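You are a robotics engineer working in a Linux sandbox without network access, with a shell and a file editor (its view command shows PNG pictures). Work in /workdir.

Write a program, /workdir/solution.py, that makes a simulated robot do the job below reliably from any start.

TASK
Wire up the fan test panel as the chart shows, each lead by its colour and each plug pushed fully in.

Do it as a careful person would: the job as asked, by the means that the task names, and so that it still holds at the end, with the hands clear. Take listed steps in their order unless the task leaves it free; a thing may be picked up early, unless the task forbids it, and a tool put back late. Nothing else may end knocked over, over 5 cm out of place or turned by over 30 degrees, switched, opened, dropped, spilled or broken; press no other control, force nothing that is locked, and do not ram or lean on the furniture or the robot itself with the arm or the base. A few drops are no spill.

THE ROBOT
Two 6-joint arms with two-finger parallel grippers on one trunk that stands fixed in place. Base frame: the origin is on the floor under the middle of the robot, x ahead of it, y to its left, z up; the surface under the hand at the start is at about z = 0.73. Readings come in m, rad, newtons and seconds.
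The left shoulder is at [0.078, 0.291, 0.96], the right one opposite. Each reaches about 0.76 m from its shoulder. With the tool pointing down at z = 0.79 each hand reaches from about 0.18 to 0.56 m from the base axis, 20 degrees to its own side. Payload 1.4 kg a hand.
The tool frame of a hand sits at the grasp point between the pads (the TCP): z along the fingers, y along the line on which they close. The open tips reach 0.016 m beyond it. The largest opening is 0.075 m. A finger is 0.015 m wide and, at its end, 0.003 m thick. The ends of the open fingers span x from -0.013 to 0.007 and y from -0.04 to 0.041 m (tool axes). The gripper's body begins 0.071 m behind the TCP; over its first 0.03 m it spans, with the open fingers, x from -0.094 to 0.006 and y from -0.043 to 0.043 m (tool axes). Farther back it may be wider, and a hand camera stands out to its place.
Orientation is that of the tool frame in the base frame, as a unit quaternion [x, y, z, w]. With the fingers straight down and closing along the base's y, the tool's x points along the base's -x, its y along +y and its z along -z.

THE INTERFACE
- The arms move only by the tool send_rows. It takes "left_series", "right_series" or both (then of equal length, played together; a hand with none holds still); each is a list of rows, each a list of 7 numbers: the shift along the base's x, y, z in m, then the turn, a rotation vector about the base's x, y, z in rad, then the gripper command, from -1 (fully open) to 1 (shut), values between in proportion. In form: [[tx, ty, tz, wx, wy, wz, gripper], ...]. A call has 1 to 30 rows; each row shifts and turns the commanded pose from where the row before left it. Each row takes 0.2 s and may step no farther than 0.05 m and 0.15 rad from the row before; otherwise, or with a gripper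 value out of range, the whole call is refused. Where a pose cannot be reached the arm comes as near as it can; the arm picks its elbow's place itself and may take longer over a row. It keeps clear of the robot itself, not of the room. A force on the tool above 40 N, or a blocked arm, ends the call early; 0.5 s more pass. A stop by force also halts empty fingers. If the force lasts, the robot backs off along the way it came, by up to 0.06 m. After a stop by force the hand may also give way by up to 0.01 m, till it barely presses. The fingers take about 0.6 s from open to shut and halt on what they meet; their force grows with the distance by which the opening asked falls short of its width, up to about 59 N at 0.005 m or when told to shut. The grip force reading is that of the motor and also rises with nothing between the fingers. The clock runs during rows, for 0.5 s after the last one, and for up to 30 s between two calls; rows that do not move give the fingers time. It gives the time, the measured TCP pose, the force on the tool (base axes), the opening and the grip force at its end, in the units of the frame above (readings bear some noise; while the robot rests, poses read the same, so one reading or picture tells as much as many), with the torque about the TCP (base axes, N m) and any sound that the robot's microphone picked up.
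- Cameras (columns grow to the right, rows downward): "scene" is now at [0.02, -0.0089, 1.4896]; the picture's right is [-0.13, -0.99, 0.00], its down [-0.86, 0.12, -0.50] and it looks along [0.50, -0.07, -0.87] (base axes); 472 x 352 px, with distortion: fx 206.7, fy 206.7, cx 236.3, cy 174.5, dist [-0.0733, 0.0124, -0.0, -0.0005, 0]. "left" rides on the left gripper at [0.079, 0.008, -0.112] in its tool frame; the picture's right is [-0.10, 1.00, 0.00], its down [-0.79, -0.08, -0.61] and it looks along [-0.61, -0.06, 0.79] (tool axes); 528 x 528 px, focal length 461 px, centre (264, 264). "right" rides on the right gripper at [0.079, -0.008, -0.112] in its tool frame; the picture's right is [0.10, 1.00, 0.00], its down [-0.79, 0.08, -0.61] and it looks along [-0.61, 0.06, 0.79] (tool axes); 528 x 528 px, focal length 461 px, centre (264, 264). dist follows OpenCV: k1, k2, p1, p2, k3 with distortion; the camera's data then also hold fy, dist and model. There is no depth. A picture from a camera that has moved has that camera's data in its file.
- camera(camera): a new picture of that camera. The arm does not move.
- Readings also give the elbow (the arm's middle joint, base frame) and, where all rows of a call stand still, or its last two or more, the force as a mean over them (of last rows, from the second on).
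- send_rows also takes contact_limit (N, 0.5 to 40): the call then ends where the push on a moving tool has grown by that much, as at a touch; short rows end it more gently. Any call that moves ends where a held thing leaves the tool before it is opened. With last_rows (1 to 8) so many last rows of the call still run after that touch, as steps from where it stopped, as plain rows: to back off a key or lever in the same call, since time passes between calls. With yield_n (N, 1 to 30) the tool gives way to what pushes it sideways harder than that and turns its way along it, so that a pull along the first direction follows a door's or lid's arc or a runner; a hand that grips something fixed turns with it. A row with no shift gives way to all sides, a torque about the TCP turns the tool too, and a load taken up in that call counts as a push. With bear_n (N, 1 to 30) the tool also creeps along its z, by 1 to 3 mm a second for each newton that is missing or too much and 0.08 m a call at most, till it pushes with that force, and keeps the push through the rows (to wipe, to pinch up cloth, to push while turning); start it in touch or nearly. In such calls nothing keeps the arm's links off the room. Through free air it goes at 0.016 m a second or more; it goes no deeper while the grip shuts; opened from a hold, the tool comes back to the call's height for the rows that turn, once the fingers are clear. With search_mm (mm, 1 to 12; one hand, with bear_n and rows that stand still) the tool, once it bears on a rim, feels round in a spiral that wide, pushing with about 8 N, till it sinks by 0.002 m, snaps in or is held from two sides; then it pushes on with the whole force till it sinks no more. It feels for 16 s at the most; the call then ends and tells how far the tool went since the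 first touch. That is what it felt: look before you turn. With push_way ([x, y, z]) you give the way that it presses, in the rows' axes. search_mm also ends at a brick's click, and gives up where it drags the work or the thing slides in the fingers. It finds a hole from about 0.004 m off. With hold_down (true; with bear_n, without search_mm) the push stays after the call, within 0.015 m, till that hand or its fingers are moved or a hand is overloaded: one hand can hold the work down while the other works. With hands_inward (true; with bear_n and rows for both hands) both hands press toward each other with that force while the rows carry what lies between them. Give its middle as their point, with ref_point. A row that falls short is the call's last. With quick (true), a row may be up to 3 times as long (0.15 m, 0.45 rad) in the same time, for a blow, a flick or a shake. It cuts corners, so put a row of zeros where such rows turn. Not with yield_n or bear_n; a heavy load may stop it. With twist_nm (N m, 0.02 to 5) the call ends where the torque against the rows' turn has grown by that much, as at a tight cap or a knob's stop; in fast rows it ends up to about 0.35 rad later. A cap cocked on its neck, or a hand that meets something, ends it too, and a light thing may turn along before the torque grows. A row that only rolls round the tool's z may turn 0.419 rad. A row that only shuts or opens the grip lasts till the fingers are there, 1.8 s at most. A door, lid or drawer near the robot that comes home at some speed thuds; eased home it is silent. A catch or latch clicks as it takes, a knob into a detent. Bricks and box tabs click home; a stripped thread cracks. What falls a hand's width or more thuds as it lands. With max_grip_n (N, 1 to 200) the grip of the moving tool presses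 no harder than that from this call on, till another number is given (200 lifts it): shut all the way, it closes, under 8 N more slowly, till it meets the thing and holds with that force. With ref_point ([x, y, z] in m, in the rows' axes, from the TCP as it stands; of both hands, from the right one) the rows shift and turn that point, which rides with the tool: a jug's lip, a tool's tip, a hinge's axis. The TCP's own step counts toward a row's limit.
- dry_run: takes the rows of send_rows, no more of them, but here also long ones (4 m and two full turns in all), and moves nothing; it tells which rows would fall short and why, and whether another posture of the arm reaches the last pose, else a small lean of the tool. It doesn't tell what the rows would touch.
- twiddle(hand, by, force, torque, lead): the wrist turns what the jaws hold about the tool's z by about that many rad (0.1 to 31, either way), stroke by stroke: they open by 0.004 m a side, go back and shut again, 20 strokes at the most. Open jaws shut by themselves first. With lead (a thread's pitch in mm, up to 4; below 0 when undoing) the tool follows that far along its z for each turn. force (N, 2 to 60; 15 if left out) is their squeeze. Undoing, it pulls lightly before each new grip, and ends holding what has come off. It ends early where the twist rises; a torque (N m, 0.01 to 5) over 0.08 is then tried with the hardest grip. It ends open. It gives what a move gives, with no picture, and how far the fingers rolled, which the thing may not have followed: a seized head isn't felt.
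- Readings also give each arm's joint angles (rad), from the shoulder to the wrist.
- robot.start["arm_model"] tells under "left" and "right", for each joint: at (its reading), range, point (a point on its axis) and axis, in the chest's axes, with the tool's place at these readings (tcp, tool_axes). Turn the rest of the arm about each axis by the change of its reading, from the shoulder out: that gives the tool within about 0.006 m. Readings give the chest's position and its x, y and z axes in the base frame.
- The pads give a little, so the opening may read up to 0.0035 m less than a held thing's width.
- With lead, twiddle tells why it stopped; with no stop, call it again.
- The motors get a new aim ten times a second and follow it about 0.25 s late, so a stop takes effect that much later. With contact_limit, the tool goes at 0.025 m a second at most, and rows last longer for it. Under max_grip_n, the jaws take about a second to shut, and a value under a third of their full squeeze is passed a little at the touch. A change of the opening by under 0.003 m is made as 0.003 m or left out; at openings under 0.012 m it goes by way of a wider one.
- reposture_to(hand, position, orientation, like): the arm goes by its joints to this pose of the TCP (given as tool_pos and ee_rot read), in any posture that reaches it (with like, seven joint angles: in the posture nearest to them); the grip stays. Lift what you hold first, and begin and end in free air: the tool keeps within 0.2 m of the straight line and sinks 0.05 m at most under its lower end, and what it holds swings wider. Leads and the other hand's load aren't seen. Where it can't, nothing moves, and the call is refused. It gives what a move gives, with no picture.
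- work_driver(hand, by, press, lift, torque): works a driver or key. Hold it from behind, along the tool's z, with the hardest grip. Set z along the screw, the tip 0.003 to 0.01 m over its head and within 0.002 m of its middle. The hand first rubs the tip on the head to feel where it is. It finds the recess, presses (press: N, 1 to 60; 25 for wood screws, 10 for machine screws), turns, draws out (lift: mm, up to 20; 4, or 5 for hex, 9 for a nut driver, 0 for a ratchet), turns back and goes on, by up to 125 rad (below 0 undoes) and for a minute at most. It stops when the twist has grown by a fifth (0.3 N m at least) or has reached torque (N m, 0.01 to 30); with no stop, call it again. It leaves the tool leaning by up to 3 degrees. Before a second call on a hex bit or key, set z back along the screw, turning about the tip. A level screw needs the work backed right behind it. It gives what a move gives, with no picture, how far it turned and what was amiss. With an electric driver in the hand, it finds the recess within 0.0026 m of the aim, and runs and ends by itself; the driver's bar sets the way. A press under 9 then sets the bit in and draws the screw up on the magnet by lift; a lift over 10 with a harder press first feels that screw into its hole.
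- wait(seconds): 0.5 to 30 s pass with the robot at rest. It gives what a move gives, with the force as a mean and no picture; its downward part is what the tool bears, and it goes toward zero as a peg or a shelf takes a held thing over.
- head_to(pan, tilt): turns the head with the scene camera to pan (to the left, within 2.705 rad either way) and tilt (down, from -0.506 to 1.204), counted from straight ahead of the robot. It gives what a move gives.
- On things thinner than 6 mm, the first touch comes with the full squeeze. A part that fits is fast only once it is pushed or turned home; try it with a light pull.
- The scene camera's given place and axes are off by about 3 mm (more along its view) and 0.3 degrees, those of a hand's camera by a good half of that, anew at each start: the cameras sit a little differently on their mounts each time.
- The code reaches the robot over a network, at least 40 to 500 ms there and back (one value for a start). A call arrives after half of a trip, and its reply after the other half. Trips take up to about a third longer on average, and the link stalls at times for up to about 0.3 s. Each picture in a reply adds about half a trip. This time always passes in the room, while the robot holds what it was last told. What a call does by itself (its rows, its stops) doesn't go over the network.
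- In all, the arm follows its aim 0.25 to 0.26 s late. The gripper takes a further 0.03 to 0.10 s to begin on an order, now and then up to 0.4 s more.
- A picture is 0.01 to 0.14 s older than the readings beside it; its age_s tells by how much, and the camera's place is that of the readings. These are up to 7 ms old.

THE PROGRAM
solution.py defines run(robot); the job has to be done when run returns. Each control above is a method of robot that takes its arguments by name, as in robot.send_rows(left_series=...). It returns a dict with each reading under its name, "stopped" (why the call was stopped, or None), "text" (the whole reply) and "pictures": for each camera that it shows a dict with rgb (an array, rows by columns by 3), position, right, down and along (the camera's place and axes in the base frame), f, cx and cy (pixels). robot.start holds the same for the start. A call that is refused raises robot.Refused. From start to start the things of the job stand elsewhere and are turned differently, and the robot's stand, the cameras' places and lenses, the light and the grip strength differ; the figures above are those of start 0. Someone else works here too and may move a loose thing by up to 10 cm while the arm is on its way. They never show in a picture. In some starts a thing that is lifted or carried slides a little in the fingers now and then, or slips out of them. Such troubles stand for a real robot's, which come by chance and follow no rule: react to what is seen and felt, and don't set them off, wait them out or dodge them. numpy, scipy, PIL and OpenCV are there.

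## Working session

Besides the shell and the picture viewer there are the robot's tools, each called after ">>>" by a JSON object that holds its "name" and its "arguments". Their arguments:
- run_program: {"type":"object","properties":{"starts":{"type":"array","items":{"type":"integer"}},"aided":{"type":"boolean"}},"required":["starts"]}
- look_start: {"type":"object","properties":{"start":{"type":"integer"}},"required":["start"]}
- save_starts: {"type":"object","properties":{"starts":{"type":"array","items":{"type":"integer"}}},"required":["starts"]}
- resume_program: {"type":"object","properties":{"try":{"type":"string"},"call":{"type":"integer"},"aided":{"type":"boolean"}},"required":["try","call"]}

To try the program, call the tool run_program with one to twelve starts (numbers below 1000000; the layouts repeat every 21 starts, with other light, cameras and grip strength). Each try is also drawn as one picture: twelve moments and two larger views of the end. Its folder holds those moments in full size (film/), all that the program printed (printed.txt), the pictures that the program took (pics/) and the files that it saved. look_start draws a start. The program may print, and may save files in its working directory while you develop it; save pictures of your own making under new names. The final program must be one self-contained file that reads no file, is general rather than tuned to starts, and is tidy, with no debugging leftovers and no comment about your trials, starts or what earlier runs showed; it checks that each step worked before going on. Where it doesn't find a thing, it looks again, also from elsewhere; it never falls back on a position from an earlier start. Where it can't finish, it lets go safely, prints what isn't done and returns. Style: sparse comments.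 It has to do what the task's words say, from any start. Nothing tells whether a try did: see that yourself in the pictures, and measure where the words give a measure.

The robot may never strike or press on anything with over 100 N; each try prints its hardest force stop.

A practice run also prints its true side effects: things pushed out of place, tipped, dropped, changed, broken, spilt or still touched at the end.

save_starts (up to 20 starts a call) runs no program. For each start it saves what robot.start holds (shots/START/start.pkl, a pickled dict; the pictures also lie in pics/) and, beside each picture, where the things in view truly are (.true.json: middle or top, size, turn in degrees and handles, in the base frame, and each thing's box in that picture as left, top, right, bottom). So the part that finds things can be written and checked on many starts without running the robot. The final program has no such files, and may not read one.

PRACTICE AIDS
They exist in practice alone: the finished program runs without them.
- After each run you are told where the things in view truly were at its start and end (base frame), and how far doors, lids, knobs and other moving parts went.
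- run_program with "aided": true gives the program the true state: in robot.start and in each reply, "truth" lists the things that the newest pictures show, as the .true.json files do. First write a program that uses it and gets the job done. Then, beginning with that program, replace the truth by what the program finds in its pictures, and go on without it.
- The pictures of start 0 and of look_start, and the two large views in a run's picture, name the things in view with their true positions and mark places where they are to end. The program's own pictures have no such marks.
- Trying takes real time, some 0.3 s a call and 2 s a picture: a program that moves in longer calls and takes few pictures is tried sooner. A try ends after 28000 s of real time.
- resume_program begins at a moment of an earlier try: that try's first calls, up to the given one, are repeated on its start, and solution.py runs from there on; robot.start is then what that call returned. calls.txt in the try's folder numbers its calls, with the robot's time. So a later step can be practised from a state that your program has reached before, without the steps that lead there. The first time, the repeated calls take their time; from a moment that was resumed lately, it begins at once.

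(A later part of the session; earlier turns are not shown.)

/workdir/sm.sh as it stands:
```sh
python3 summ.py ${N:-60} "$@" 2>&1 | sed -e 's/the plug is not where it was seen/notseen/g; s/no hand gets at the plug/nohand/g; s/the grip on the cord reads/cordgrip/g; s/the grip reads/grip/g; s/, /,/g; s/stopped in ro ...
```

>>> {"name": "run_program", "arguments": {"starts": [2,3,4,5,6,9,10,11,12,13,14,15], "aided": true}}

```text
start 2: the program ran to its end; ended at 1091 s after 597 calls; force stops 27, the hardest at 40 N; side effects: none; picture: runs/016_start2/film.png
truly, at the start (base frame, m): yellow test lead middle [0.346, 0.46, 0.733]; yellow test plug middle [0.48, 0.452, 0.736], turned -108.0 degrees; yellow test plug middle [0.46, 0.387, 0.736], turned -108.0 degrees; red test lead middle [0.316, 0.264, 0.733]; red test plug middle [0.449, 0.288, 0.736], turned -94.0 degrees; red test plug middle [0.444, 0.22, 0.736], turned -94.0 degrees; green test lead middle [0.266, 0.125, 0.734]; green test plug middle [0.401, 0.137, 0.736], turned -100.0 degrees; green test plug middle [0.39, 0.07, 0.736], turned -102.0 degrees; black test lead middle [0.347, 0.082, 0.733]; black test plug middle [0.482, 0.069, 0.736], turned -110.0 degrees; black test plug middle [0.458, 0.006, 0.736], turned -110.0 degrees; white test lead middle [0.35, -0.074, 0.733]; white test plug middle [0.479, -0.033, 0.736], turned -87.0 degrees; white test plug middle [0.482, -0.101, 0.736], turned -87.0 degrees; blue test lead middle [0.3, -0.278, 0.733]
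truly, at the end (base frame, m): yellow test lead middle [0.435, 0.014, 0.763]; yellow test plug middle [0.536, 0.115, 0.772], turned -89.0 degrees; red test lead middle [0.409, 0.252, 0.75]; red test plug middle [0.536, 0.305, 0.772], turned -90.0 degrees; red test plug middle [0.536, 0.195, 0.772], turned -90.0 degrees; green test lead middle [0.413, -0.019, 0.75]; green test plug middle [0.533, 0.075, 0.772], turned -90.0 degrees; green test plug middle [0.536, -0.115, 0.772], turned -90.0 degrees; black test lead middle [0.415, -0.231, 0.754]; black test plug middle [0.536, -0.195, 0.772], turned -89.0 degrees; black test plug middle [0.535, -0.305, 0.772], turned -90.0 degrees; white test lead middle [0.52, 0.094, 0.769]; white test plug middle [0.534, 0.155, 0.772], turned -90.0 degrees; white test plug middle [0.536, -0.035, 0.772], turned -90.0 degrees; blue test lead middle [0.466, 0.142, 0.765]; blue test plug middle [0.536, 0.265, 0.772], turned 1.0 degrees
Not done: 1

start 3: the program ran to its end; ended at 960 s after 671 calls; force stops 3, the hardest at 40 N; side effects: none; picture: runs/016_start3/film.png
truly, at the start (base frame, m): yellow test lead middle [0.383, 0.489, 0.733]; yellow test plug middle [0.482, 0.547, 0.736], turned -52.0 degrees; yellow test plug middle [0.524, 0.494, 0.736], turned -52.0 degrees; red test lead middle [0.334, 0.416, 0.733]; red test plug middle [0.468, 0.433, 0.736], turned -97.0 degrees; red test plug middle [0.459, 0.366, 0.736], turned -97.0 degrees; green test lead middle [0.312, 0.274, 0.733]; green test plug middle [0.446, 0.288, 0.736], turned -99.0 degrees; green test plug middle [0.436, 0.221, 0.736], turned -99.0 degrees; black test lead middle [0.365, 0.157, 0.733]; black test plug middle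 [0.5, 0.167, 0.736], turned -100.0 degrees; black test plug middle [0.488, 0.1, 0.736], turned -100.0 degrees; white test lead middle [0.304, -0.026, 0.733]; white test plug middle [0.42, 0.042, 0.736], turned -74.0 degrees; white test plug middle [0.439, -0.023, 0.736], turned -74.0 degrees; blue test lead middle [0.294, -0.182, 0.735]
truly, at the end (base frame, m): yellow test lead middle [0.452, 0.194, 0.763]; yellow test plug middle [0.536, 0.265, 0.772], turned -90.0 degrees; yellow test plug middle [0.536, 0.075, 0.772], turned -90.0 degrees; red test lead middle [0.45, 0.329, 0.758]; red test plug middle [0.536, 0.454, 0.772], turned -88.0 degrees; red test plug middle [0.536, 0.345, 0.772], turned -90.0 degrees; green test lead middle [0.434, 0.132, 0.752]; green test plug middle [0.536, 0.035, 0.772], turned -90.0 degrees; green test plug middle [0.536, 0.225, 0.772], turned -90.0 degrees; black test lead middle [0.431, -0.1, 0.757]; black test plug middle [0.536, -0.045, 0.772], turned -90.0 degrees; black test plug middle [0.536, -0.155, 0.772], turned -91.0 degrees; white test lead middle [0.45, 0.227, 0.753]; white test plug middle [0.536, 0.305, 0.772], turned -90.0 degrees; white test plug middle [0.536, 0.115, 0.772], turned -91.0 degrees; blue test lead middle [0.431, 0.28, 0.763]
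All leads are wired.

start 4: the program ran to its end; ended at 637 s after 435 calls; force stops 4, the hardest at 40 N; side effects: none; picture: runs/016_start4/film.png
truly, at the start (base frame, m): yellow test lead middle [0.266, 0.446, 0.734]; yellow test plug middle [0.384, 0.38, 0.736], turned -103.0 degrees; red test lead middle [0.336, 0.348, 0.733]; red test plug middle [0.463, 0.309, 0.736], turned -123.0 degrees; red test plug middle [0.431, 0.248, 0.736], turned -123.0 degrees; green test lead middle [0.343, 0.19, 0.733]; green test plug middle [0.478, 0.193, 0.736], turned -103.0 degrees; green test plug middle [0.462, 0.127, 0.736], turned -103.0 degrees; black test lead middle [0.339, 0.081, 0.733]; black test plug middle [0.473, 0.063, 0.736], turned -112.0 degrees; black test plug middle [0.447, 0.0, 0.736], turned -112.0 degrees; white test lead middle [0.314, -0.094, 0.734]; white test plug middle [0.433, -0.046, 0.736], turned -85.0 degrees; white test plug middle [0.453, -0.106, 0.737], turned -86.0 degrees; blue test lead middle [0.328, -0.132, 0.733]; blue test plug middle [0.459, -0.171, 0.736], turned -123.0 degrees
truly, at the end (base frame, m): yellow test lead middle [0.445, 0.054, 0.758]; yellow test plug middle [0.536, 0.165, 0.772], turned -90.0 degrees; yellow test plug middle [0.536, -0.025, 0.772], turned 90.0 degrees; red test lead middle [0.409, 0.298, 0.749]; red test plug middle [0.536, 0.355, 0.772], turned -90.0 degrees; red test plug middle [0.535, 0.245, 0.772], turned -90.0 degrees; green test lead middle [0.413, 0.029, 0.75]; green test plug middle [0.535, 0.125, 0.772], turned -90.0 degrees; green test plug middle [0.536, -0.065, 0.772], turned -90.0 degrees; black test lead middle [0.423, -0.219, 0.76]; black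 test plug middle [0.536, -0.145, 0.772], turned -90.0 degrees; black test plug middle [0.536, -0.255, 0.772], turned 90.0 degrees; white test lead middle [0.443, 0.144, 0.759]; white test plug middle [0.536, 0.205, 0.772], turned -89.0 degrees; white test plug middle [0.536, 0.015, 0.772], turned -91.0 degrees; blue test lead middle [0.424, 0.185, 0.753]
All leads are wired.

start 5: the program ran to its end; ended at 935 s after 515 calls; force stops 0; side effects: none; picture: runs/016_start5/film.png
truly, at the start (base frame, m): yellow test lead middle [0.259, 0.522, 0.733]; yellow test plug middle [0.393, 0.536, 0.736], turned -98.0 degrees; yellow test plug middle [0.383, 0.469, 0.736], turned -98.0 degrees; red test lead middle [0.238, 0.308, 0.732]; red test plug middle [0.372, 0.33, 0.736], turned -95.0 degrees; red test plug middle [0.363, 0.263, 0.736], turned -95.0 degrees; green test lead middle [0.346, 0.338, 0.733]; green test plug middle [0.476, 0.372, 0.736], turned -90.0 degrees; green test plug middle [0.477, 0.304, 0.736], turned -90.0 degrees; black test lead middle [0.337, 0.198, 0.733]; black test plug middle [0.47, 0.219, 0.736], turned -96.0 degrees; black test plug middle [0.464, 0.151, 0.736], turned -96.0 degrees; white test lead middle [0.339, -0.019, 0.733]; white test plug middle [0.433, 0.082, 0.736], turned -55.0 degrees; white test plug middle [0.463, 0.02, 0.736], turned -56.0 degrees; blue test lead middle [0.292, -0.109, 0.734]
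truly, at the end (base frame, m): yellow test lead middle [0.439, 0.164, 0.761]; yellow test plug middle [0.536, 0.265, 0.772], turned -90.0 degrees; yellow test plug middle [0.536, 0.075, 0.772], turned -93.0 degrees; red test lead middle [0.426, 0.353, 0.75]; red test plug middle [0.536, 0.455, 0.772], turned -89.0 degrees; red test plug middle [0.536, 0.345, 0.772], turned -89.0 degrees; green test lead middle [0.436, 0.175, 0.753]; green test plug middle [0.536, 0.225, 0.772], turned -90.0 degrees; green test plug middle [0.536, 0.035, 0.772], turned -91.0 degrees; black test lead middle [0.421, -0.112, 0.759]; black test plug middle [0.536, -0.045, 0.772], turned -90.0 degrees; black test plug middle [0.536, -0.155, 0.772], turned 134.0 degrees; white test lead middle [0.415, 0.205, 0.748]; white test plug middle [0.536, 0.305, 0.772], turned -90.0 degrees; white test plug middle [0.536, 0.115, 0.772], turned -90.0 degrees; blue test lead middle [0.437, 0.285, 0.762]
All leads are wired.

start 6: the program ran to its end; ended at 844 s after 587 calls; force stops 1, the hardest at 40 N; side effects: none; picture: runs/016_start6/film.png
truly, at the start (base frame, m): yellow test lead middle [0.388, 0.541, 0.733]; yellow test plug middle [0.516, 0.499, 0.736], turned -123.0 degrees; yellow test plug middle [0.479, 0.442, 0.736], turned -123.0 degrees; red test lead middle [0.271, 0.214, 0.733]; red test plug middle [0.367, 0.308, 0.736], turned -60.0 degrees; red test plug middle [0.401, 0.249, 0.736], turned -60.0 degrees; green test lead middle [0.368, 0.161, 0.733]; green test plug middle [0.479, 0.238, 0.736], turned -70.0 degrees; green test plug middle [0.502, 0.175, 0.736], turned -70.0 degrees; black test lead middle [0.336, 0.057, 0.733]; black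 test plug middle [0.488, 0.082, 0.736], turned -83.0 degrees; black test plug middle [0.44, 0.013, 0.736], turned -91.0 degrees; white test lead middle [0.341, -0.057, 0.733]; white test plug middle [0.471, -0.021, 0.736], turned -85.0 degrees; white test plug middle [0.472, -0.087, 0.736], turned -91.0 degrees; blue test lead middle [0.304, -0.097, 0.734]
truly, at the end (base frame, m): yellow test lead middle [0.437, 0.064, 0.763]; yellow test plug middle [0.536, 0.165, 0.772], turned -90.0 degrees; yellow test plug middle [0.536, -0.025, 0.772], turned 90.0 degrees; red test lead middle [0.409, 0.302, 0.75]; red test plug middle [0.536, 0.355, 0.772], turned -90.0 degrees; red test plug middle [0.536, 0.245, 0.772], turned -90.0 degrees; green test lead middle [0.504, 0.032, 0.766]; green test plug middle [0.536, 0.124, 0.772], turned -89.0 degrees; green test plug middle [0.536, -0.065, 0.772], turned 89.0 degrees; black test lead middle [0.435, -0.175, 0.757]; black test plug middle [0.536, -0.145, 0.772], turned -89.0 degrees; black test plug middle [0.536, -0.255, 0.772], turned 89.0 degrees; white test lead middle [0.464, 0.159, 0.753]; white test plug middle [0.536, 0.205, 0.772], turned -90.0 degrees; blue test lead middle [0.461, 0.195, 0.763]; blue test plug middle [0.536, 0.315, 0.772], turned -89.0 degrees
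All leads are wired.

start 9: the program ran to its end; ended at 708 s after 448 calls; force stops 0; side effects: none; picture: runs/016_start9/film.png
truly, at the start (base frame, m): yellow test lead middle [0.278, 0.407, 0.734]; yellow test plug middle [0.407, 0.433, 0.736], turned -90.0 degrees; yellow test plug middle [0.41, 0.377, 0.736], turned -91.0 degrees; red test lead middle [0.304, 0.317, 0.734]; red test plug middle [0.443, 0.31, 0.736], turned -104.0 degrees; red test plug middle [0.416, 0.251, 0.736], turned -105.0 degrees; green test lead middle [0.269, 0.238, 0.734]; green test plug middle [0.389, 0.188, 0.736], turned -128.0 degrees; green test plug middle [0.36, 0.135, 0.736], turned -125.0 degrees; black test lead middle [0.27, 0.07, 0.733]; black test plug middle [0.404, 0.067, 0.736], turned -106.0 degrees; black test plug middle [0.386, 0.002, 0.736], turned -106.0 degrees; white test lead middle [0.311, -0.052, 0.733]; white test plug middle [0.446, -0.054, 0.736], turned -105.0 degrees; white test plug middle [0.428, -0.119, 0.736], turned -105.0 degrees; blue test lead middle [0.308, -0.215, 0.733]
truly, at the end (base frame, m): yellow test lead middle [0.393, 0.056, 0.758]; yellow test plug middle [0.486, 0.165, 0.772], turned -90.0 degrees; yellow test plug middle [0.486, -0.025, 0.772], turned -90.0 degrees; red test lead middle [0.392, 0.236, 0.756]; red test plug middle [0.486, 0.355, 0.772], turned -89.0 degrees; red test plug middle [0.486, 0.245, 0.772], turned -90.0 degrees; green test lead middle [0.373, 0.06, 0.749]; green test plug middle [0.486, 0.125, 0.772], turned -90.0 degrees; green test plug middle [0.486, -0.065, 0.772], turned -90.0 degrees; black test lead middle [0.361, -0.185, 0.748]; black test plug middle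 [0.486, -0.145, 0.772], turned -90.0 degrees; black test plug middle [0.486, -0.255, 0.772], turned -90.0 degrees; white test lead middle [0.398, 0.116, 0.752]; white test plug middle [0.485, 0.205, 0.772], turned -90.0 degrees; white test plug middle [0.486, 0.015, 0.772], turned -90.0 degrees; blue test lead middle [0.404, 0.193, 0.762]
All leads are wired.

start 10: the program ran to its end; ended at 854 s after 495 calls; force stops 4, the hardest at 40 N; side effects: none; picture: runs/016_start10/film.png
truly, at the start (base frame, m): yellow test lead middle [0.308, 0.44, 0.733]; yellow test plug middle [0.443, 0.441, 0.736], turned -104.0 degrees; yellow test plug middle [0.426, 0.375, 0.736], turned -104.0 degrees; red test lead middle [0.317, 0.209, 0.733]; red test plug middle [0.403, 0.313, 0.736], turned -54.0 degrees; red test plug middle [0.442, 0.258, 0.736], turned -54.0 degrees; green test lead middle [0.292, 0.136, 0.734]; green test plug middle [0.419, 0.183, 0.737], turned -82.0 degrees; green test plug middle [0.426, 0.116, 0.736], turned -85.0 degrees; black test lead middle [0.275, -0.049, 0.734]; black test plug middle [0.385, -0.001, 0.736], turned -93.0 degrees; black test plug middle [0.423, -0.071, 0.736], turned -86.0 degrees; white test lead middle [0.254, -0.065, 0.733]; white test plug middle [0.386, -0.037, 0.736], turned -92.0 degrees; white test plug middle [0.383, -0.105, 0.736], turned -92.0 degrees; blue test lead middle [0.275, -0.162, 0.733]
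truly, at the end (base frame, m): yellow test lead middle [0.388, 0.064, 0.757]; yellow test plug middle [0.486, 0.165, 0.772], turned -90.0 degrees; yellow test plug middle [0.486, -0.025, 0.772], turned -95.0 degrees; red test lead middle [0.358, 0.297, 0.751]; red test plug middle [0.485, 0.355, 0.772], turned -90.0 degrees; red test plug middle [0.486, 0.245, 0.772], turned -90.0 degrees; green test lead middle [0.364, 0.03, 0.75]; green test plug middle [0.486, 0.125, 0.772], turned -90.0 degrees; green test plug middle [0.486, -0.064, 0.772], turned -92.0 degrees; black test lead middle [0.363, -0.178, 0.749]; black test plug middle [0.486, -0.145, 0.772], turned -90.0 degrees; black test plug middle [0.486, -0.255, 0.772], turned -90.0 degrees; white test lead middle [0.467, 0.049, 0.769]; white test plug middle [0.486, 0.204, 0.772], turned -88.0 degrees; white test plug middle [0.486, 0.014, 0.772], turned -89.0 degrees; blue test lead middle [0.406, 0.192, 0.765]
All leads are wired.

start 11: the program ran to its end; ended at 774 s after 526 calls; force stops 2, the hardest at 40 N; side effects: none; picture: runs/016_start11/film.png
truly, at the start (base frame, m): yellow test lead middle [0.329, 0.505, 0.734]; yellow test plug middle [0.461, 0.529, 0.736], turned -69.0 degrees; red test lead middle [0.292, 0.405, 0.734]; red test plug middle [0.422, 0.425, 0.736], turned -98.0 degrees; red test plug middle [0.421, 0.357, 0.736], turned -95.0 degrees; green test lead middle [0.261, 0.164, 0.733]; green test plug middle [0.378, 0.23, 0.736], turned -75.0 degrees; green test plug middle [0.396, 0.164, 0.736], turned -75.0 degrees; black test lead middle [0.364, 0.163, 0.733]; black test plug middle [0.475, 0.24, 0.736], turned -70.0 degrees; black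 test plug middle [0.498, 0.176, 0.736], turned -70.0 degrees; white test lead middle [0.296, 0.027, 0.733]; white test plug middle [0.419, 0.084, 0.736], turned -80.0 degrees; white test plug middle [0.431, 0.017, 0.736], turned -80.0 degrees; blue test lead middle [0.278, -0.074, 0.733]; blue test plug middle [0.412, -0.063, 0.736], turned -100.0 degrees
truly, at the end (base frame, m): yellow test lead middle [0.414, 0.174, 0.751]; yellow test plug middle [0.536, 0.265, 0.772], turned -90.0 degrees; yellow test plug middle [0.536, 0.075, 0.772], turned -90.0 degrees; red test lead middle [0.41, 0.403, 0.748]; red test plug middle [0.536, 0.455, 0.772], turned -90.0 degrees; red test plug middle [0.536, 0.345, 0.772], turned -90.0 degrees; green test lead middle [0.46, 0.087, 0.758]; green test plug middle [0.536, 0.035, 0.772], turned -90.0 degrees; green test plug middle [0.536, 0.225, 0.772], turned -89.0 degrees; black test lead middle [0.441, -0.049, 0.753]; black test plug middle [0.536, -0.155, 0.772], turned -90.0 degrees; black test plug middle [0.536, -0.045, 0.772], turned -90.0 degrees; white test lead middle [0.415, 0.209, 0.748]; white test plug middle [0.536, 0.305, 0.772], turned -90.0 degrees; white test plug middle [0.536, 0.115, 0.772], turned -90.0 degrees; blue test lead middle [0.464, 0.293, 0.762]
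All leads are wired.

start 12: the program ran to its end; ended at 1348 s after 850 calls; force stops 6, the hardest at 48 N; side effects: ft yellow lead b is still touched; ft green lead is still touched; picture: runs/016_start12/film.png
truly, at the start (base frame, m): yellow test lead middle [0.318, 0.306, 0.733]; yellow test plug middle [0.403, 0.366, 0.736], turned -93.0 degrees; yellow test plug middle [0.481, 0.293, 0.736], turned -83.0 degrees; red test lead middle [0.336, 0.292, 0.734]; red test plug middle [0.466, 0.328, 0.736], turned -90.0 degrees; red test plug middle [0.467, 0.26, 0.736], turned -90.0 degrees; green test lead middle [0.272, 0.165, 0.733]; green test plug middle [0.407, 0.174, 0.736], turned -101.0 degrees; green test plug middle [0.394, 0.111, 0.736], turned -97.0 degrees; black test lead middle [0.352, 0.051, 0.733]; black test plug middle [0.473, 0.111, 0.736], turned -75.0 degrees; black test plug middle [0.486, 0.045, 0.736], turned -78.0 degrees; white test lead middle [0.339, -0.113, 0.733]; white test plug middle [0.448, -0.032, 0.736], turned -75.0 degrees; white test plug middle [0.47, -0.097, 0.736], turned -63.0 degrees; blue test lead middle [0.269, -0.136, 0.734]
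truly, at the end (base frame, m): yellow test lead middle [0.439, 0.104, 0.758]; yellow test plug middle [0.511, -0.02, 0.766], turned -169.0 degrees; red test lead middle [0.433, 0.244, 0.75]; green test lead middle [0.49, 0.03, 0.762]; green test plug middle [0.536, -0.065, 0.772], turned -91.0 degrees; black test lead middle [0.421, -0.205, 0.757]; black test plug middle [0.536, -0.145, 0.772], turned -90.0 degrees; black test plug middle [0.536, -0.255, 0.772], turned 73.0 degrees; white test lead middle [0.49, 0.117, 0.75]; white test plug middle [0.536, 0.015, 0.772], turned -90.0 degrees; blue test lead middle [0.473, 0.141, 0.763]; blue test plug middle [0.536, 0.055, 0.772], turned -90.0 degrees; orange test lead middle [0.409, -0.166, 0.752]; orange test plug middle [0.536, -0.105, 0.772], turned -90.0 degrees; orange test plug middle [0.536, -0.215, 0.771], turned -90.0 degrees; wiring chart middle [0.802, -0.045, 0.94], turned -86.0 degrees
Traceback (most recent call last):
  File "solution.py", line 1879, in run
    try: _run(rec)
         ~~~~^^^^^
  File "solution.py", line 1842, in run
    job.work()
    ~~~~~~~~^^
  File "solution.py", line 1830, in work
    self.attempt(self.advance, colour)
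    ~~~~~~~~~~~~^^^^^^^^^^^^^^^^^^^^^^
  File "solution.py", line 1790, in attempt
    return step(*arguments)
  File "solution.py", line 1766, in advance
    self.insert(hold.arm, k)
    ~~~~~~~~~~~^^^^^^^^^^^^^
  File "solution.py", line 1717, in insert
    snapped = self.enter(arm, k) or self.seat(arm, k)
              ~~~~~~~~~~^^^^^^^^
  File "solution.py", line 1697, in enter
    view = self.touch(arm, socket(k) + np.r_[0, offset[0], offset[1] - 0.4] / 1000)
  File "solution.py", line 1681, in touch
    arm.steer(goal)
    ~~~~~~~~~^^^^^^
  File "solution.py", line 1138, in steer
    self.nudge({j: change for j, change, off in zip(joints, changes, abs(error) >= tolerance) if off})
    ~~~~~~~~~~^^^^^^^^^^^^^^^^^^^^^^^^^^^^^^^^^^^^^^^^^^^^^^^^^^^^^^^^^^^^^^^^^^^^^^^^^^^^^^^^^^^^^^^^
  File "solution.py", line 1123, in nudge
    if self.send(self.rows_to(aim))[0]:
       ~~~~~~~~~^^^^^^^^^^^^^^^^^^^
  File "solution.py", line 1035, in send
    reply = self.robot.send_rows(**{self.side + '_series': rows[k:k + 30]})
  File "solution.py", line 1867, in call
    if len(s.log) >= _CAP: raise RuntimeError('cap')
                           ^^^^^^^^^^^^^^^^^^^^^^^^^
RuntimeError: cap

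start 13: the program ran to its end; ended at 1183 s after 703 calls; force stops 3, the hardest at 40 N; side effects: none; picture: runs/016_start13/film.png
truly, at the start (base frame, m): yellow test lead middle [0.347, 0.465, 0.733]; yellow test plug middle [0.481, 0.478, 0.736], turned -99.0 degrees; yellow test plug middle [0.471, 0.411, 0.736], turned -99.0 degrees; red test lead middle [0.304, 0.343, 0.733]; red test plug middle [0.436, 0.37, 0.736], turned -93.0 degrees; red test plug middle [0.433, 0.302, 0.736], turned -93.0 degrees; green test lead middle [0.344, 0.2, 0.734]; green test plug middle [0.467, 0.255, 0.736], turned -78.0 degrees; green test plug middle [0.479, 0.189, 0.736], turned -82.0 degrees; black test lead middle [0.323, 0.117, 0.734]; black test plug middle [0.449, 0.123, 0.736], turned -99.0 degrees; black test plug middle [0.453, 0.063, 0.736], turned -100.0 degrees; white test lead middle [0.33, -0.025, 0.733]; white test plug middle [0.464, -0.009, 0.736], turned -98.0 degrees; white test plug middle [0.454, -0.076, 0.736], turned -98.0 degrees; blue test lead middle [0.324, -0.167, 0.733]
truly, at the end (base frame, m): yellow test lead middle [0.437, 0.111, 0.755]; yellow test plug middle [0.536, 0.215, 0.772], turned -90.0 degrees; yellow test plug middle [0.536, 0.025, 0.772], turned 89.0 degrees; red test lead middle [0.409, 0.353, 0.751]; red test plug middle [0.536, 0.405, 0.772], turned -90.0 degrees; red test plug middle [0.536, 0.295, 0.772], turned -90.0 degrees; green test lead middle [0.478, 0.025, 0.762]; green test plug middle [0.536, -0.015, 0.772], turned -91.0 degrees; green test plug middle [0.536, 0.175, 0.772], turned -89.0 degrees; black test lead middle [0.449, -0.096, 0.754]; black test plug middle [0.536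, -0.095, 0.772], turned -90.0 degrees; black test plug middle [0.536, -0.205, 0.772], turned 95.0 degrees; white test lead middle [0.419, 0.165, 0.745]; white test plug middle [0.536, 0.255, 0.772], turned -90.0 degrees; white test plug middle [0.536, 0.065, 0.772], turned -90.0 degrees; blue test lead middle [0.436, 0.232, 0.765]
All leads are wired.

start 14: the program ran to its end; ended at 1338 s after 850 calls; force stops 15, the hardest at 46 N; side effects: ft red lead is still touched; picture: runs/016_start14/film.png
truly, at the start (base frame, m): yellow test lead middle [0.397, 0.452, 0.733]; red test lead middle [0.352, 0.296, 0.733]; red test plug middle [0.446, 0.393, 0.736], turned -59.0 degrees; red test plug middle [0.481, 0.334, 0.736], turned -59.0 degrees; green test lead middle [0.294, 0.239, 0.734]; green test plug middle [0.425, 0.273, 0.736], turned -90.0 degrees; green test plug middle [0.424, 0.205, 0.736], turned -90.0 degrees; black test lead middle [0.329, 0.017, 0.733]; black test plug middle [0.418, 0.12, 0.736], turned -55.0 degrees; black test plug middle [0.455, 0.062, 0.736], turned -56.0 degrees; white test lead middle [0.286, -0.054, 0.735]; white test plug middle [0.412, 0.005, 0.737], turned -71.0 degrees; white test plug middle [0.415, -0.061, 0.737], turned -75.0 degrees; blue test lead middle [0.363, -0.131, 0.733]; blue test plug middle [0.499, -0.125, 0.736], turned -97.0 degrees; blue test plug middle [0.482, -0.19, 0.736], turned -108.0 degrees
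truly, at the end (base frame, m): yellow test lead middle [0.428, 0.319, 0.744]; yellow test plug middle [0.536, 0.215, 0.772], turned -91.0 degrees; yellow test plug middle [0.522, 0.437, 0.736], turned -52.0 degrees; red test lead middle [0.422, 0.322, 0.744]; green test lead middle [0.499, 0.054, 0.749]; green test plug middle [0.536, 0.175, 0.772], turned -90.0 degrees; black test lead middle [0.437, -0.107, 0.756]; black test plug middle [0.536, -0.204, 0.772], turned -91.0 degrees; white test lead middle [0.472, 0.183, 0.76]; blue test lead middle [0.452, 0.224, 0.755]; blue test plug middle [0.532, 0.364, 0.772], turned -88.0 degrees; orange test lead middle [0.409, -0.106, 0.75]; orange test plug middle [0.536, -0.165, 0.772], turned -90.0 degrees
Traceback (most recent call last):
  File "solution.py", line 1879, in run
    try: _run(rec)
         ~~~~^^^^^
  File "solution.py", line 1842, in run
    job.work()
    ~~~~~~~~^^
  File "solution.py", line 1830, in work
    self.attempt(self.advance, colour)
    ~~~~~~~~~~~~^^^^^^^^^^^^^^^^^^^^^^
  File "solution.py", line 1790, in attempt
    return step(*arguments)
  File "solution.py", line 1755, in advance
    (self.pinch if hold.length else self.pick)(hold, held)
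    ~~~~~~~~~~~~~~~~~~~~~~~~~~~~~~~~~~~~~~~~~~^^^^^^^^^^^^
  File "solution.py", line 1601, in pinch
    arm.reach(hold.pose(plug, 0.012), hold.pose(plug), step=0.012)
    ~~~~~~~~~^^^^^^^^^^^^^^^^^^^^^^^^^^^^^^^^^^^^^^^^^^^^^^^^^^^^^
  File "solution.py", line 1054, in reach
    self.move(poses[-1])
    ~~~~~~~~~^^^^^^^^^^^
  File "solution.py", line 1044, in move
    trouble, _ = self.send(self.rows(*poses, grip=grip, step=step) + self.still(settle))
                 ~~~~~~~~~^^^^^^^^^^^^^^^^^^^^^^^^^^^^^^^^^^^^^^^^^^^^^^^^^^^^^^^^^^^^^^
  File "solution.py", line 1035, in send
    reply = self.robot.send_rows(**{self.side + '_series': rows[k:k + 30]})
  File "solution.py", line 1867, in call
    if len(s.log) >= _CAP: raise RuntimeError('cap')
                           ^^^^^^^^^^^^^^^^^^^^^^^^^
RuntimeError: cap

start 15: the program ran to its end; ended at 727 s after 465 calls; force stops 4, the hardest at 40 N; side effects: none; picture: runs/016_start15/film.png
truly, at the start (base frame, m): yellow test lead middle [0.386, 0.424, 0.733]; yellow test plug middle [0.508, 0.482, 0.736], turned -79.0 degrees; yellow test plug middle [0.521, 0.415, 0.736], turned -79.0 degrees; red test lead middle [0.309, 0.267, 0.733]; red test plug middle [0.428, 0.332, 0.736], turned -76.0 degrees; red test plug middle [0.444, 0.266, 0.736], turned -76.0 degrees; green test lead middle [0.354, 0.145, 0.733]; green test plug middle [0.469, 0.215, 0.736], turned -73.0 degrees; green test plug middle [0.488, 0.149, 0.736], turned -73.0 degrees; black test lead middle [0.284, 0.048, 0.734]; black test plug middle [0.416, 0.092, 0.736], turned -86.0 degrees; black test plug middle [0.41, 0.03, 0.736], turned -81.0 degrees; white test lead middle [0.359, -0.037, 0.734]; white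 test plug middle [0.493, -0.033, 0.736], turned -102.0 degrees; white test plug middle [0.479, -0.101, 0.736], turned -104.0 degrees; blue test lead middle [0.284, -0.188, 0.733]
truly, at the end (base frame, m): yellow test lead middle [0.436, 0.064, 0.76]; yellow test plug middle [0.536, 0.165, 0.772], turned -90.0 degrees; yellow test plug middle [0.536, -0.025, 0.772], turned 90.0 degrees; red test lead middle [0.41, 0.302, 0.747]; green test lead middle [0.414, 0.035, 0.75]; green test plug middle [0.536, 0.125, 0.772], turned -90.0 degrees; green test plug middle [0.536, -0.065, 0.772], turned -90.0 degrees; black test lead middle [0.455, -0.134, 0.754]; black test plug middle [0.536, -0.145, 0.772], turned -90.0 degrees; black test plug middle [0.536, -0.254, 0.772], turned -92.0 degrees; white test lead middle [0.457, 0.052, 0.756]; white test plug middle [0.536, 0.015, 0.772], turned 90.0 degrees; blue test lead middle [0.464, 0.191, 0.764]; blue test plug middle [0.536, 0.315, 0.773], turned -22.0 degrees; blue test plug middle [0.536, 0.055, 0.772], turned -91.0 degrees; orange test lead middle [0.409, -0.158, 0.751]
All leads are wired.
```

```bash
cd /workdir; N=80 sh sm.sh 016_start2 016_start3 016_start4 016_start5 016_start6 016_start9 016_start10 016_start11 016_start12 016_start13 016_start14 016_start15 | cut -c1-3000
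```

```text
016_start2 black white green red yellow blue orange ::  #15 black[-79,1] t s s =>B|#45 black[-68,74] t s =>RUN|#73 white[-55,-99] t s s =>LOW|#102 white[-53,-36] t s s s s s =>1(no snap)|#136 green[-156,110] t s s s s s =>3(no snap)|#170 green[-98,-197] !the lead is caught|#185 green[-98,-197] t s =>HIGH|#213 red[-88,287] t s =>L|#230 red[-93,220] t s =>IN|#252 yellow[-58,450] t s s s =>2|#286 yellow[-67,373] t =>MID|#312 blue[-100,-257] hoist[-100,-55] slid t s =>COM|#377 blue[-146,-172] t s =>N|#404 orange[-172,-378] t s s s s s =>A(no snap)|#437 orange[-167,-337] move[-150,-120]|#452 orange[-210,-198] move[-150,-300]|#467 orange[-154,-301] t s s =>AUX|#507 again 1 0.003 s s s|#522 again 3 0.002 s|#530 again A 0.003 s|#555 again 1 0.002 s s s|#581 again 1 0.002 s s s 23
016_start3 black white green red yellow blue orange ::  #15 black[-37,15] t s =>RUN|#40 black[-53,-44] t s =>B|#67 white[-99,-168] t =>LOW|#93 white[-113,-128] t t s =>1|#124 green[-95,124]C moveC[-110,60]|#141 green[-104,60] t =>3|#163 green[-73,149] t s =>HIGH|#188 red[-69,281] t =>L|#212 red[-77,214] t s =>IN|#241 yellow[-57,406] t s =>2|#268 yellow[-30,351] !cordgrip 0.4 mm|#278 yellow[-31,351] !cordgrip 0.0 mm|#288 yellow[-35,344]C moveC[-110,60]|#303 yellow[-138,56] t s =>MID|#328 blue[-154,-222] hoist[-100,265] t s =>N|#383 blue[-110,198] !the pin cannot be aimed|#417 blue[-72,-20]C moveC[-90,-60] !the lead is caught|#437 blue[-140,79] t s =>COM|#461 orange[-48,-330] slid t t s =>A|#501 orange[-44,-265] !grip 1.4 mm|#516 orange[-38,-268] !stopped in front of the socket|#554 orange[-30,-228] !nohand|#558 orange[-30,-229]C !nohand|#562 orange[-7,-264] !the cord has left the fingers|#606 orange[-34,-240]C !nohand|#612 orange[-20,-254]C moveC[-110,-120]|#626 orange[-99,-136] t s =>AUX 28
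016_start4 black white green red yellow blue orange ::  #15 black[-65,8] t s =>RUN|#34 black[-80,-59] t s s =>B|#61 white[-83,-155] t s =>LOW|#93 white[-98,-112] t s =>1|#120 green[-75,74]C moveC[-90,-20]|#135 green[-93,-20] t s =>HIGH|#158 green[-69,189] t =>3|#181 red[-75,252] t s =>L|#202 red[-123,178] t =>IN|#221 yellow[-136,398] t =>2|#240 yellow[-152,332] t s =>MID|#267 blue[-80,-229]C moveC[-170,60]|#284 blue[-178,93] hoist[-100,265] t s =>N|#331 blue[-128,110]C moveC[-170,80]|#348 blue[-196,37] t s =>COM|#375 orange[-111,-345] t s =>AUX|#402 orange[-134,-414] t s =>A 18
016_start5 black red white green yellow blue orange ::  #15 black[-66,68] t s =>RUN|#47 black[-74,3] t s =>B|#72 red[-164,180] t =>L|#95 red[-178,106] t s =>IN|#121 white[-105,-60] t =>1|#142 white[-73,-132] t s =>LOW|#164 green[-51,218] t s =>3|#185 green[-51,155]C moveC[-70,20]|#200 green[-65,31] t s =>HIGH|#230 yellow[-144,387] t s =>2|#257 yellow[-151,320] t s =>MID|#281 blue[-117,-221] hoist[-100,385] !the pin cannot be aimed|#348 blue[-90,245]C moveC[-130,320]|#363 blue[-127,325] t s =>N|#391 blue[-103,246]C moveC[-130,180]|#406 blue[-157,142] move[-90,80]|#421 blue[-116,70] t s =>COM|#444 orange[-138,-333] t s =>AUX|#472 orange[-149,-408] t s =>A 20
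016_start6 black white green red blue orange yellow ::  #15 black[-48,34] t s =>RUN|#34 black[-89,-42] t s =>B|#59 white[-64,-137] t s =>LOW|#82 white[-62,-80] t =>1|#107 green[-59,193] t s =>3|#128 green[-36,131]C moveC[-70,0]|#142 green[-40,67] !stopped in row 1 (left hand): the held thing lef|#154 green[-69,60] !the lead is caught|#168 green[-85,20] !the lead is caught|#184 green[-88,11] !the lead is caught|#198 green[-102,8] !the lead is caught|#216 green[-110,8] !the lead is caught|#234 green[-122,-37] t t t slid t =>HIGH|#317 red[-137,205] t s =>IN|#344 red[-171,265] t s =>L|#377 blue[-146,-256] hoist[-100,-115] t s s =>COM|#436 blue[-140,-186] t s =>N|#467 orange[-102,-344] !grip 0.0 mm|#479 orange[-126,-406] t s =>A|#501 orange[-90,-337] t s =>AUX|#522 yellow[-26,440] t =>2|#548 yellow[-54,376] t s =>MID 23
016_start9 black white green yellow red blue orange ::  #15 black[-101,-52] t s =>B|#35 black[-95,16] t s =>RUN|#61 white[-53,-171] t s =>LOW|#84 white[-40,-111] t =>1|#110 green[-101,130] t s =>3|#132 green[-118,83]C moveC[-110,-20]|#150 green[-106,-15] t t s =>HIGH|#199 yellow[-79,383] t s =>2|#221 yellow[-101,319] t s =>MID|#253 red[-69,187] t s =>IN|#271 red[-86,211] t s =>L|#301 blue[-49,-284] hoist[-100,-115] t s =>COM|#355 blue[-74,-225] t s =>N|#385 orange[-6,-469] t s =>A|#407 orange[-21,-391] t s =>AUX 16
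016_start10 black white green yellow red blue orange ::  #15 black[-63,-120] t s =>B|#33 black[-103,-44] t s =>RUN|#56 white[-103,-155] t s =>LOW|#84 white[-98,-110] t s =>1|#109 green[-61,67] t s =>HIGH|#141 green[-71,158] t s s =>3|#161 yellow[-47,390] t s =>2|#184 yellow[-60,324] t s =>MID|#211 red[-46,216] t s =>IN|#230 red[-84,270] t s s =>L|#257 blue[-84,-258] hoist[-100,-55] t s s s s s =>COM|#322 blue[-93,-240] t s =>N|#354 orange[63,-457] t s =>A|#377 orange[-6,-378] moveC[-70,-240]|#391 orange[-63,-255] !notseen|#399 orange[-63,-255] !the lead is caught|#416 orange[-93,-247] !the pin cannot be aimed|#458 orange[-89,-158] t s s =>AUX 19
016_start11 black red white green yellow blue orange ::  #15 black[-51,83] t s s =>RUN(no snap) !the plug did not go in|#51 black[-63,18] t s s =>RUN|#97 black[106,385] !nohand|#101 black[147,367] !nohand|#105 black[143,365] !nohand|#113 black[-61,-280] t s =>B|#136 red[-94,213] slid !the plug has turned in the fingers|#156 red[-75,193] t slid t s s =>IN|#196 red[-105,277] t s =>L|#224 white[-105,-131] t s =>LOW|#247 white[-116,-65] t s =>1|#269 green[-128,156] t s =>3|#295 green[-218,97] t s =>HIGH|#333 yellow[-42,425] t t s =>MID|#368 yellow[-118,275] t s =>2|#395 blue[-136,-283] hoist[-100,45] t s =>COM|#439 blue[-166,-63] t s =>N|#464 orange[-67,-309] t s =>AUX|#488 orange[-34,-364] t s =>A 20
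016_start12 black white green yellow red blue orange ::  #15 black[-64,65] t s =>RUN|#36 black[-50,-8] t s =>B|#60 white[-68,-141] t s =>LOW|#91 white[-88,-81] t s =>1|#118 green[-135,61] t s =>HIGH|#150 green[-135,138]C moveC[-70,-20]|#167 green[-67,-18] t s =>3|#192 yellow[-133,315] t s =>2|#213 yellow[-57,229]C moveC[-150,60]|#230 yellow[-196,42]C t s s =>MID(no snap)|#267 red[-72,214] t =>IN|#297 red[-105,223] t s =>L|#322 blue[-149,-110] t =>N|#348 blue[-123,-83] !grip 2.9 mm|#360 blue[-118,-106] slid !the pin cannot be aimed|#393 blue[-88,-33] !stopped in row 5 (left hand): the held thing lef|#401 blue[-98,-47]C moveC[-170,-20]|#415 blue[-127,-34]C moveC[-90,0]|#429 blue[-100,-30] slid t t s =>COM|#478 orange[-50,-387] !the pin cannot be aimed|#509 orange[-89,-146] t s =>AUX|#526 orange[-23,-436] t s =>A|#560 yellow[-146,60]C !cordgrip 0.0 mm|#572 yellow[-149,57]C !the cord has left the fingers|#584 yellow[-143,79]C !stopped in row 12 (left hand): the held thing le|#596 yellow[-137,68] !the cord is not where it was seen|#604 yellow[-136,68]C !the cord is not where it was seen|#612 yellow[-137,49] !cordgrip 0.0 mm|#624 yellow[-146,44]C !the cord is not where it was seen !no loose yellow plug was found|#677 yellow[-144,46]C !the cord is not where it was seen|#686 yellow[-146,46]C !cordgrip 0.0 mm|#713 yellow[-163,52]C !cordgrip 0.0 mm|#725 yellow[-161,51]C !FORCEl|#738 yellow[-94,69] !FORCEl|#753 yellow[-95,76]C !nohand|#757 yellow[-95,75] moveC[-90,-40]|#775 yellow[-136,61] !notseen|#786 yellow[-146,54]C !the cord is not where it was seen|#818 yellow[-148,54] move[-130,-20]|#836 yellow[-162,15] CRASH 41
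016_start13 black white green yellow red blue orange ::  #15 black[-88,21] t s s =>RUN|#46 black[-81,-32]C moveC[-150,-320] !the lead is caught|#65 black[-222,-170] moveC[-130,-340]|#79 black[-157,-275] t s =>B|#109 white[-71,-110]C moveC[-150,0]|#125 white[-153,17] t s s =>1|#150 white[-88,-191]C moveC[-150,-140]|#165 white[-157,-158] t s =>LOW|#190 green[-75,7] !cordgrip 0.0 mm|#202 green[-75,7] !cordgrip 0.0 mm|#214 green[-116,7]C moveC[-150,-60]|#230 green[-179,-43] t s =>HIGH|#255 green[-67,2] !grip 0.0 mm|#269 green[-99,-2]C moveC[-150,-40]|#286 green[-173,-80] move[-150,-40]|#302 green[-158,-63] move[-110,40]|#317 green[-122,-35] t t s =>3|#353 yellow[-55,376] t s =>2|#373 yellow[-63,297] t s s =>MID|#406 red[-100,270] t s =>L|#432 red[-102,196] t t s =>IN|#466 blue[-82,-236] hoist[-100,265] !the lead is caught|#488 blue[-99,-318] hoist[-100,-115] t s =>COM|#526 blue[-128,-214] !the lead is caught|#542 blue[-147,-179]C moveC[-90,-60]|#559 blue[-70,-70] t t t s =>N|#608 orange[-115,-376] t s =>A|#664 orange[-68,-440] t s =>AUX 29
016_start14 black white green red yellow blue orange ::  #15 black[-121,27] t s =>RUN|#36 black[-89,-27] t s s =>B|#66 white[-115,-186] t =>LOW|#98 white[-116,-178] t =>1|#123 green[-112,173] t s s s s s =>3(no snap)|#154 green[-131,182] t s =>HIGH|#189 red[-59,240] t s =>IN|#207 red[-91,300] t s =>L|#241 yellow[-29,433] t s =>2|#269 yellow[-23,357] !cordgrip 0.0 mm|#281 yellow[-26,360] !cordgrip 0.0 mm|#293 yellow[-22,357]C !cordgrip 0.0 mm|#305 yellow[-18,357]C !cordgrip 0.0 mm !no loose yellow plug was found|#365 yellow[-17,356] !cordgrip 0.0 mm|#377 yellow[-17,356] !cordgrip 0.0 mm|#389 yellow[-14,357]C !cordgrip 0.0 mm|#401 yellow[-17,354]C !cordgrip 0.0 mm|#415 blue[-38,-226] move[-90,20] !the lead is caught|#435 blue[-83,-191]C moveC[-130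,0] !the lead is caught|#455 blue[-87,-203] hoist[-100,385] t s s s s s =>N(no snap)|#518 blue[-133,404] t s =>COM|#550 orange[-148,-318] t s =>AUX|#575 orange[-150,-385] t s =>A|#611 again N 0.004 s s s|#624 again 3 0.005 s !no loose yellow plug was found|#689 yellow[-16,354] !cordgrip 0.0 mm|#701 yellow[-16,353] moveC[-130,60] !FORCEl|#720 yellow[-16,347]C !the cord is not where it was seen|#728 yellow[-16,347]C !cordgrip 0.0 mm|#760 yellow[-30,334] !cordgrip 0.0 mm !no loose yellow plug was found|#820 yellow[-17,347] !cordgrip 0.0 mm|#832 yellow[-16,347] !cordgrip 0.0 mm|#844 yellow[-18,345]C CRASH 34
016_start15 black white green red yellow blue orange ::  #17 black[-129,47] t s =>RUN|#40 black[-144,1] t s =>B|#66 white[-82,-132] t s =>LOW|#101 white[-55,-148]C moveC[-90,0]|#119 white[-134,4] t s s =>1|#151 green[-68,168] t s =>3|#174 green[-49,107]C moveC[-130,-20]|#188 green[-116,-17] t s =>HIGH|#218 red[-93,219] t s =>IN|#242 red[-109,285] !FORCEl|#250 red[-109,285] t s =>L|#270 yellow[-29,435] t s =>2|#296 yellow[-24,347] t =>MID|#327 blue[-102,-287] hoist[-100,-35] t s =>COM|#377 blue[-121,-188] t s s =>N|#407 orange[-114,-336] t s =>AUX|#431 orange[-77,-404] t s =>A 18
```

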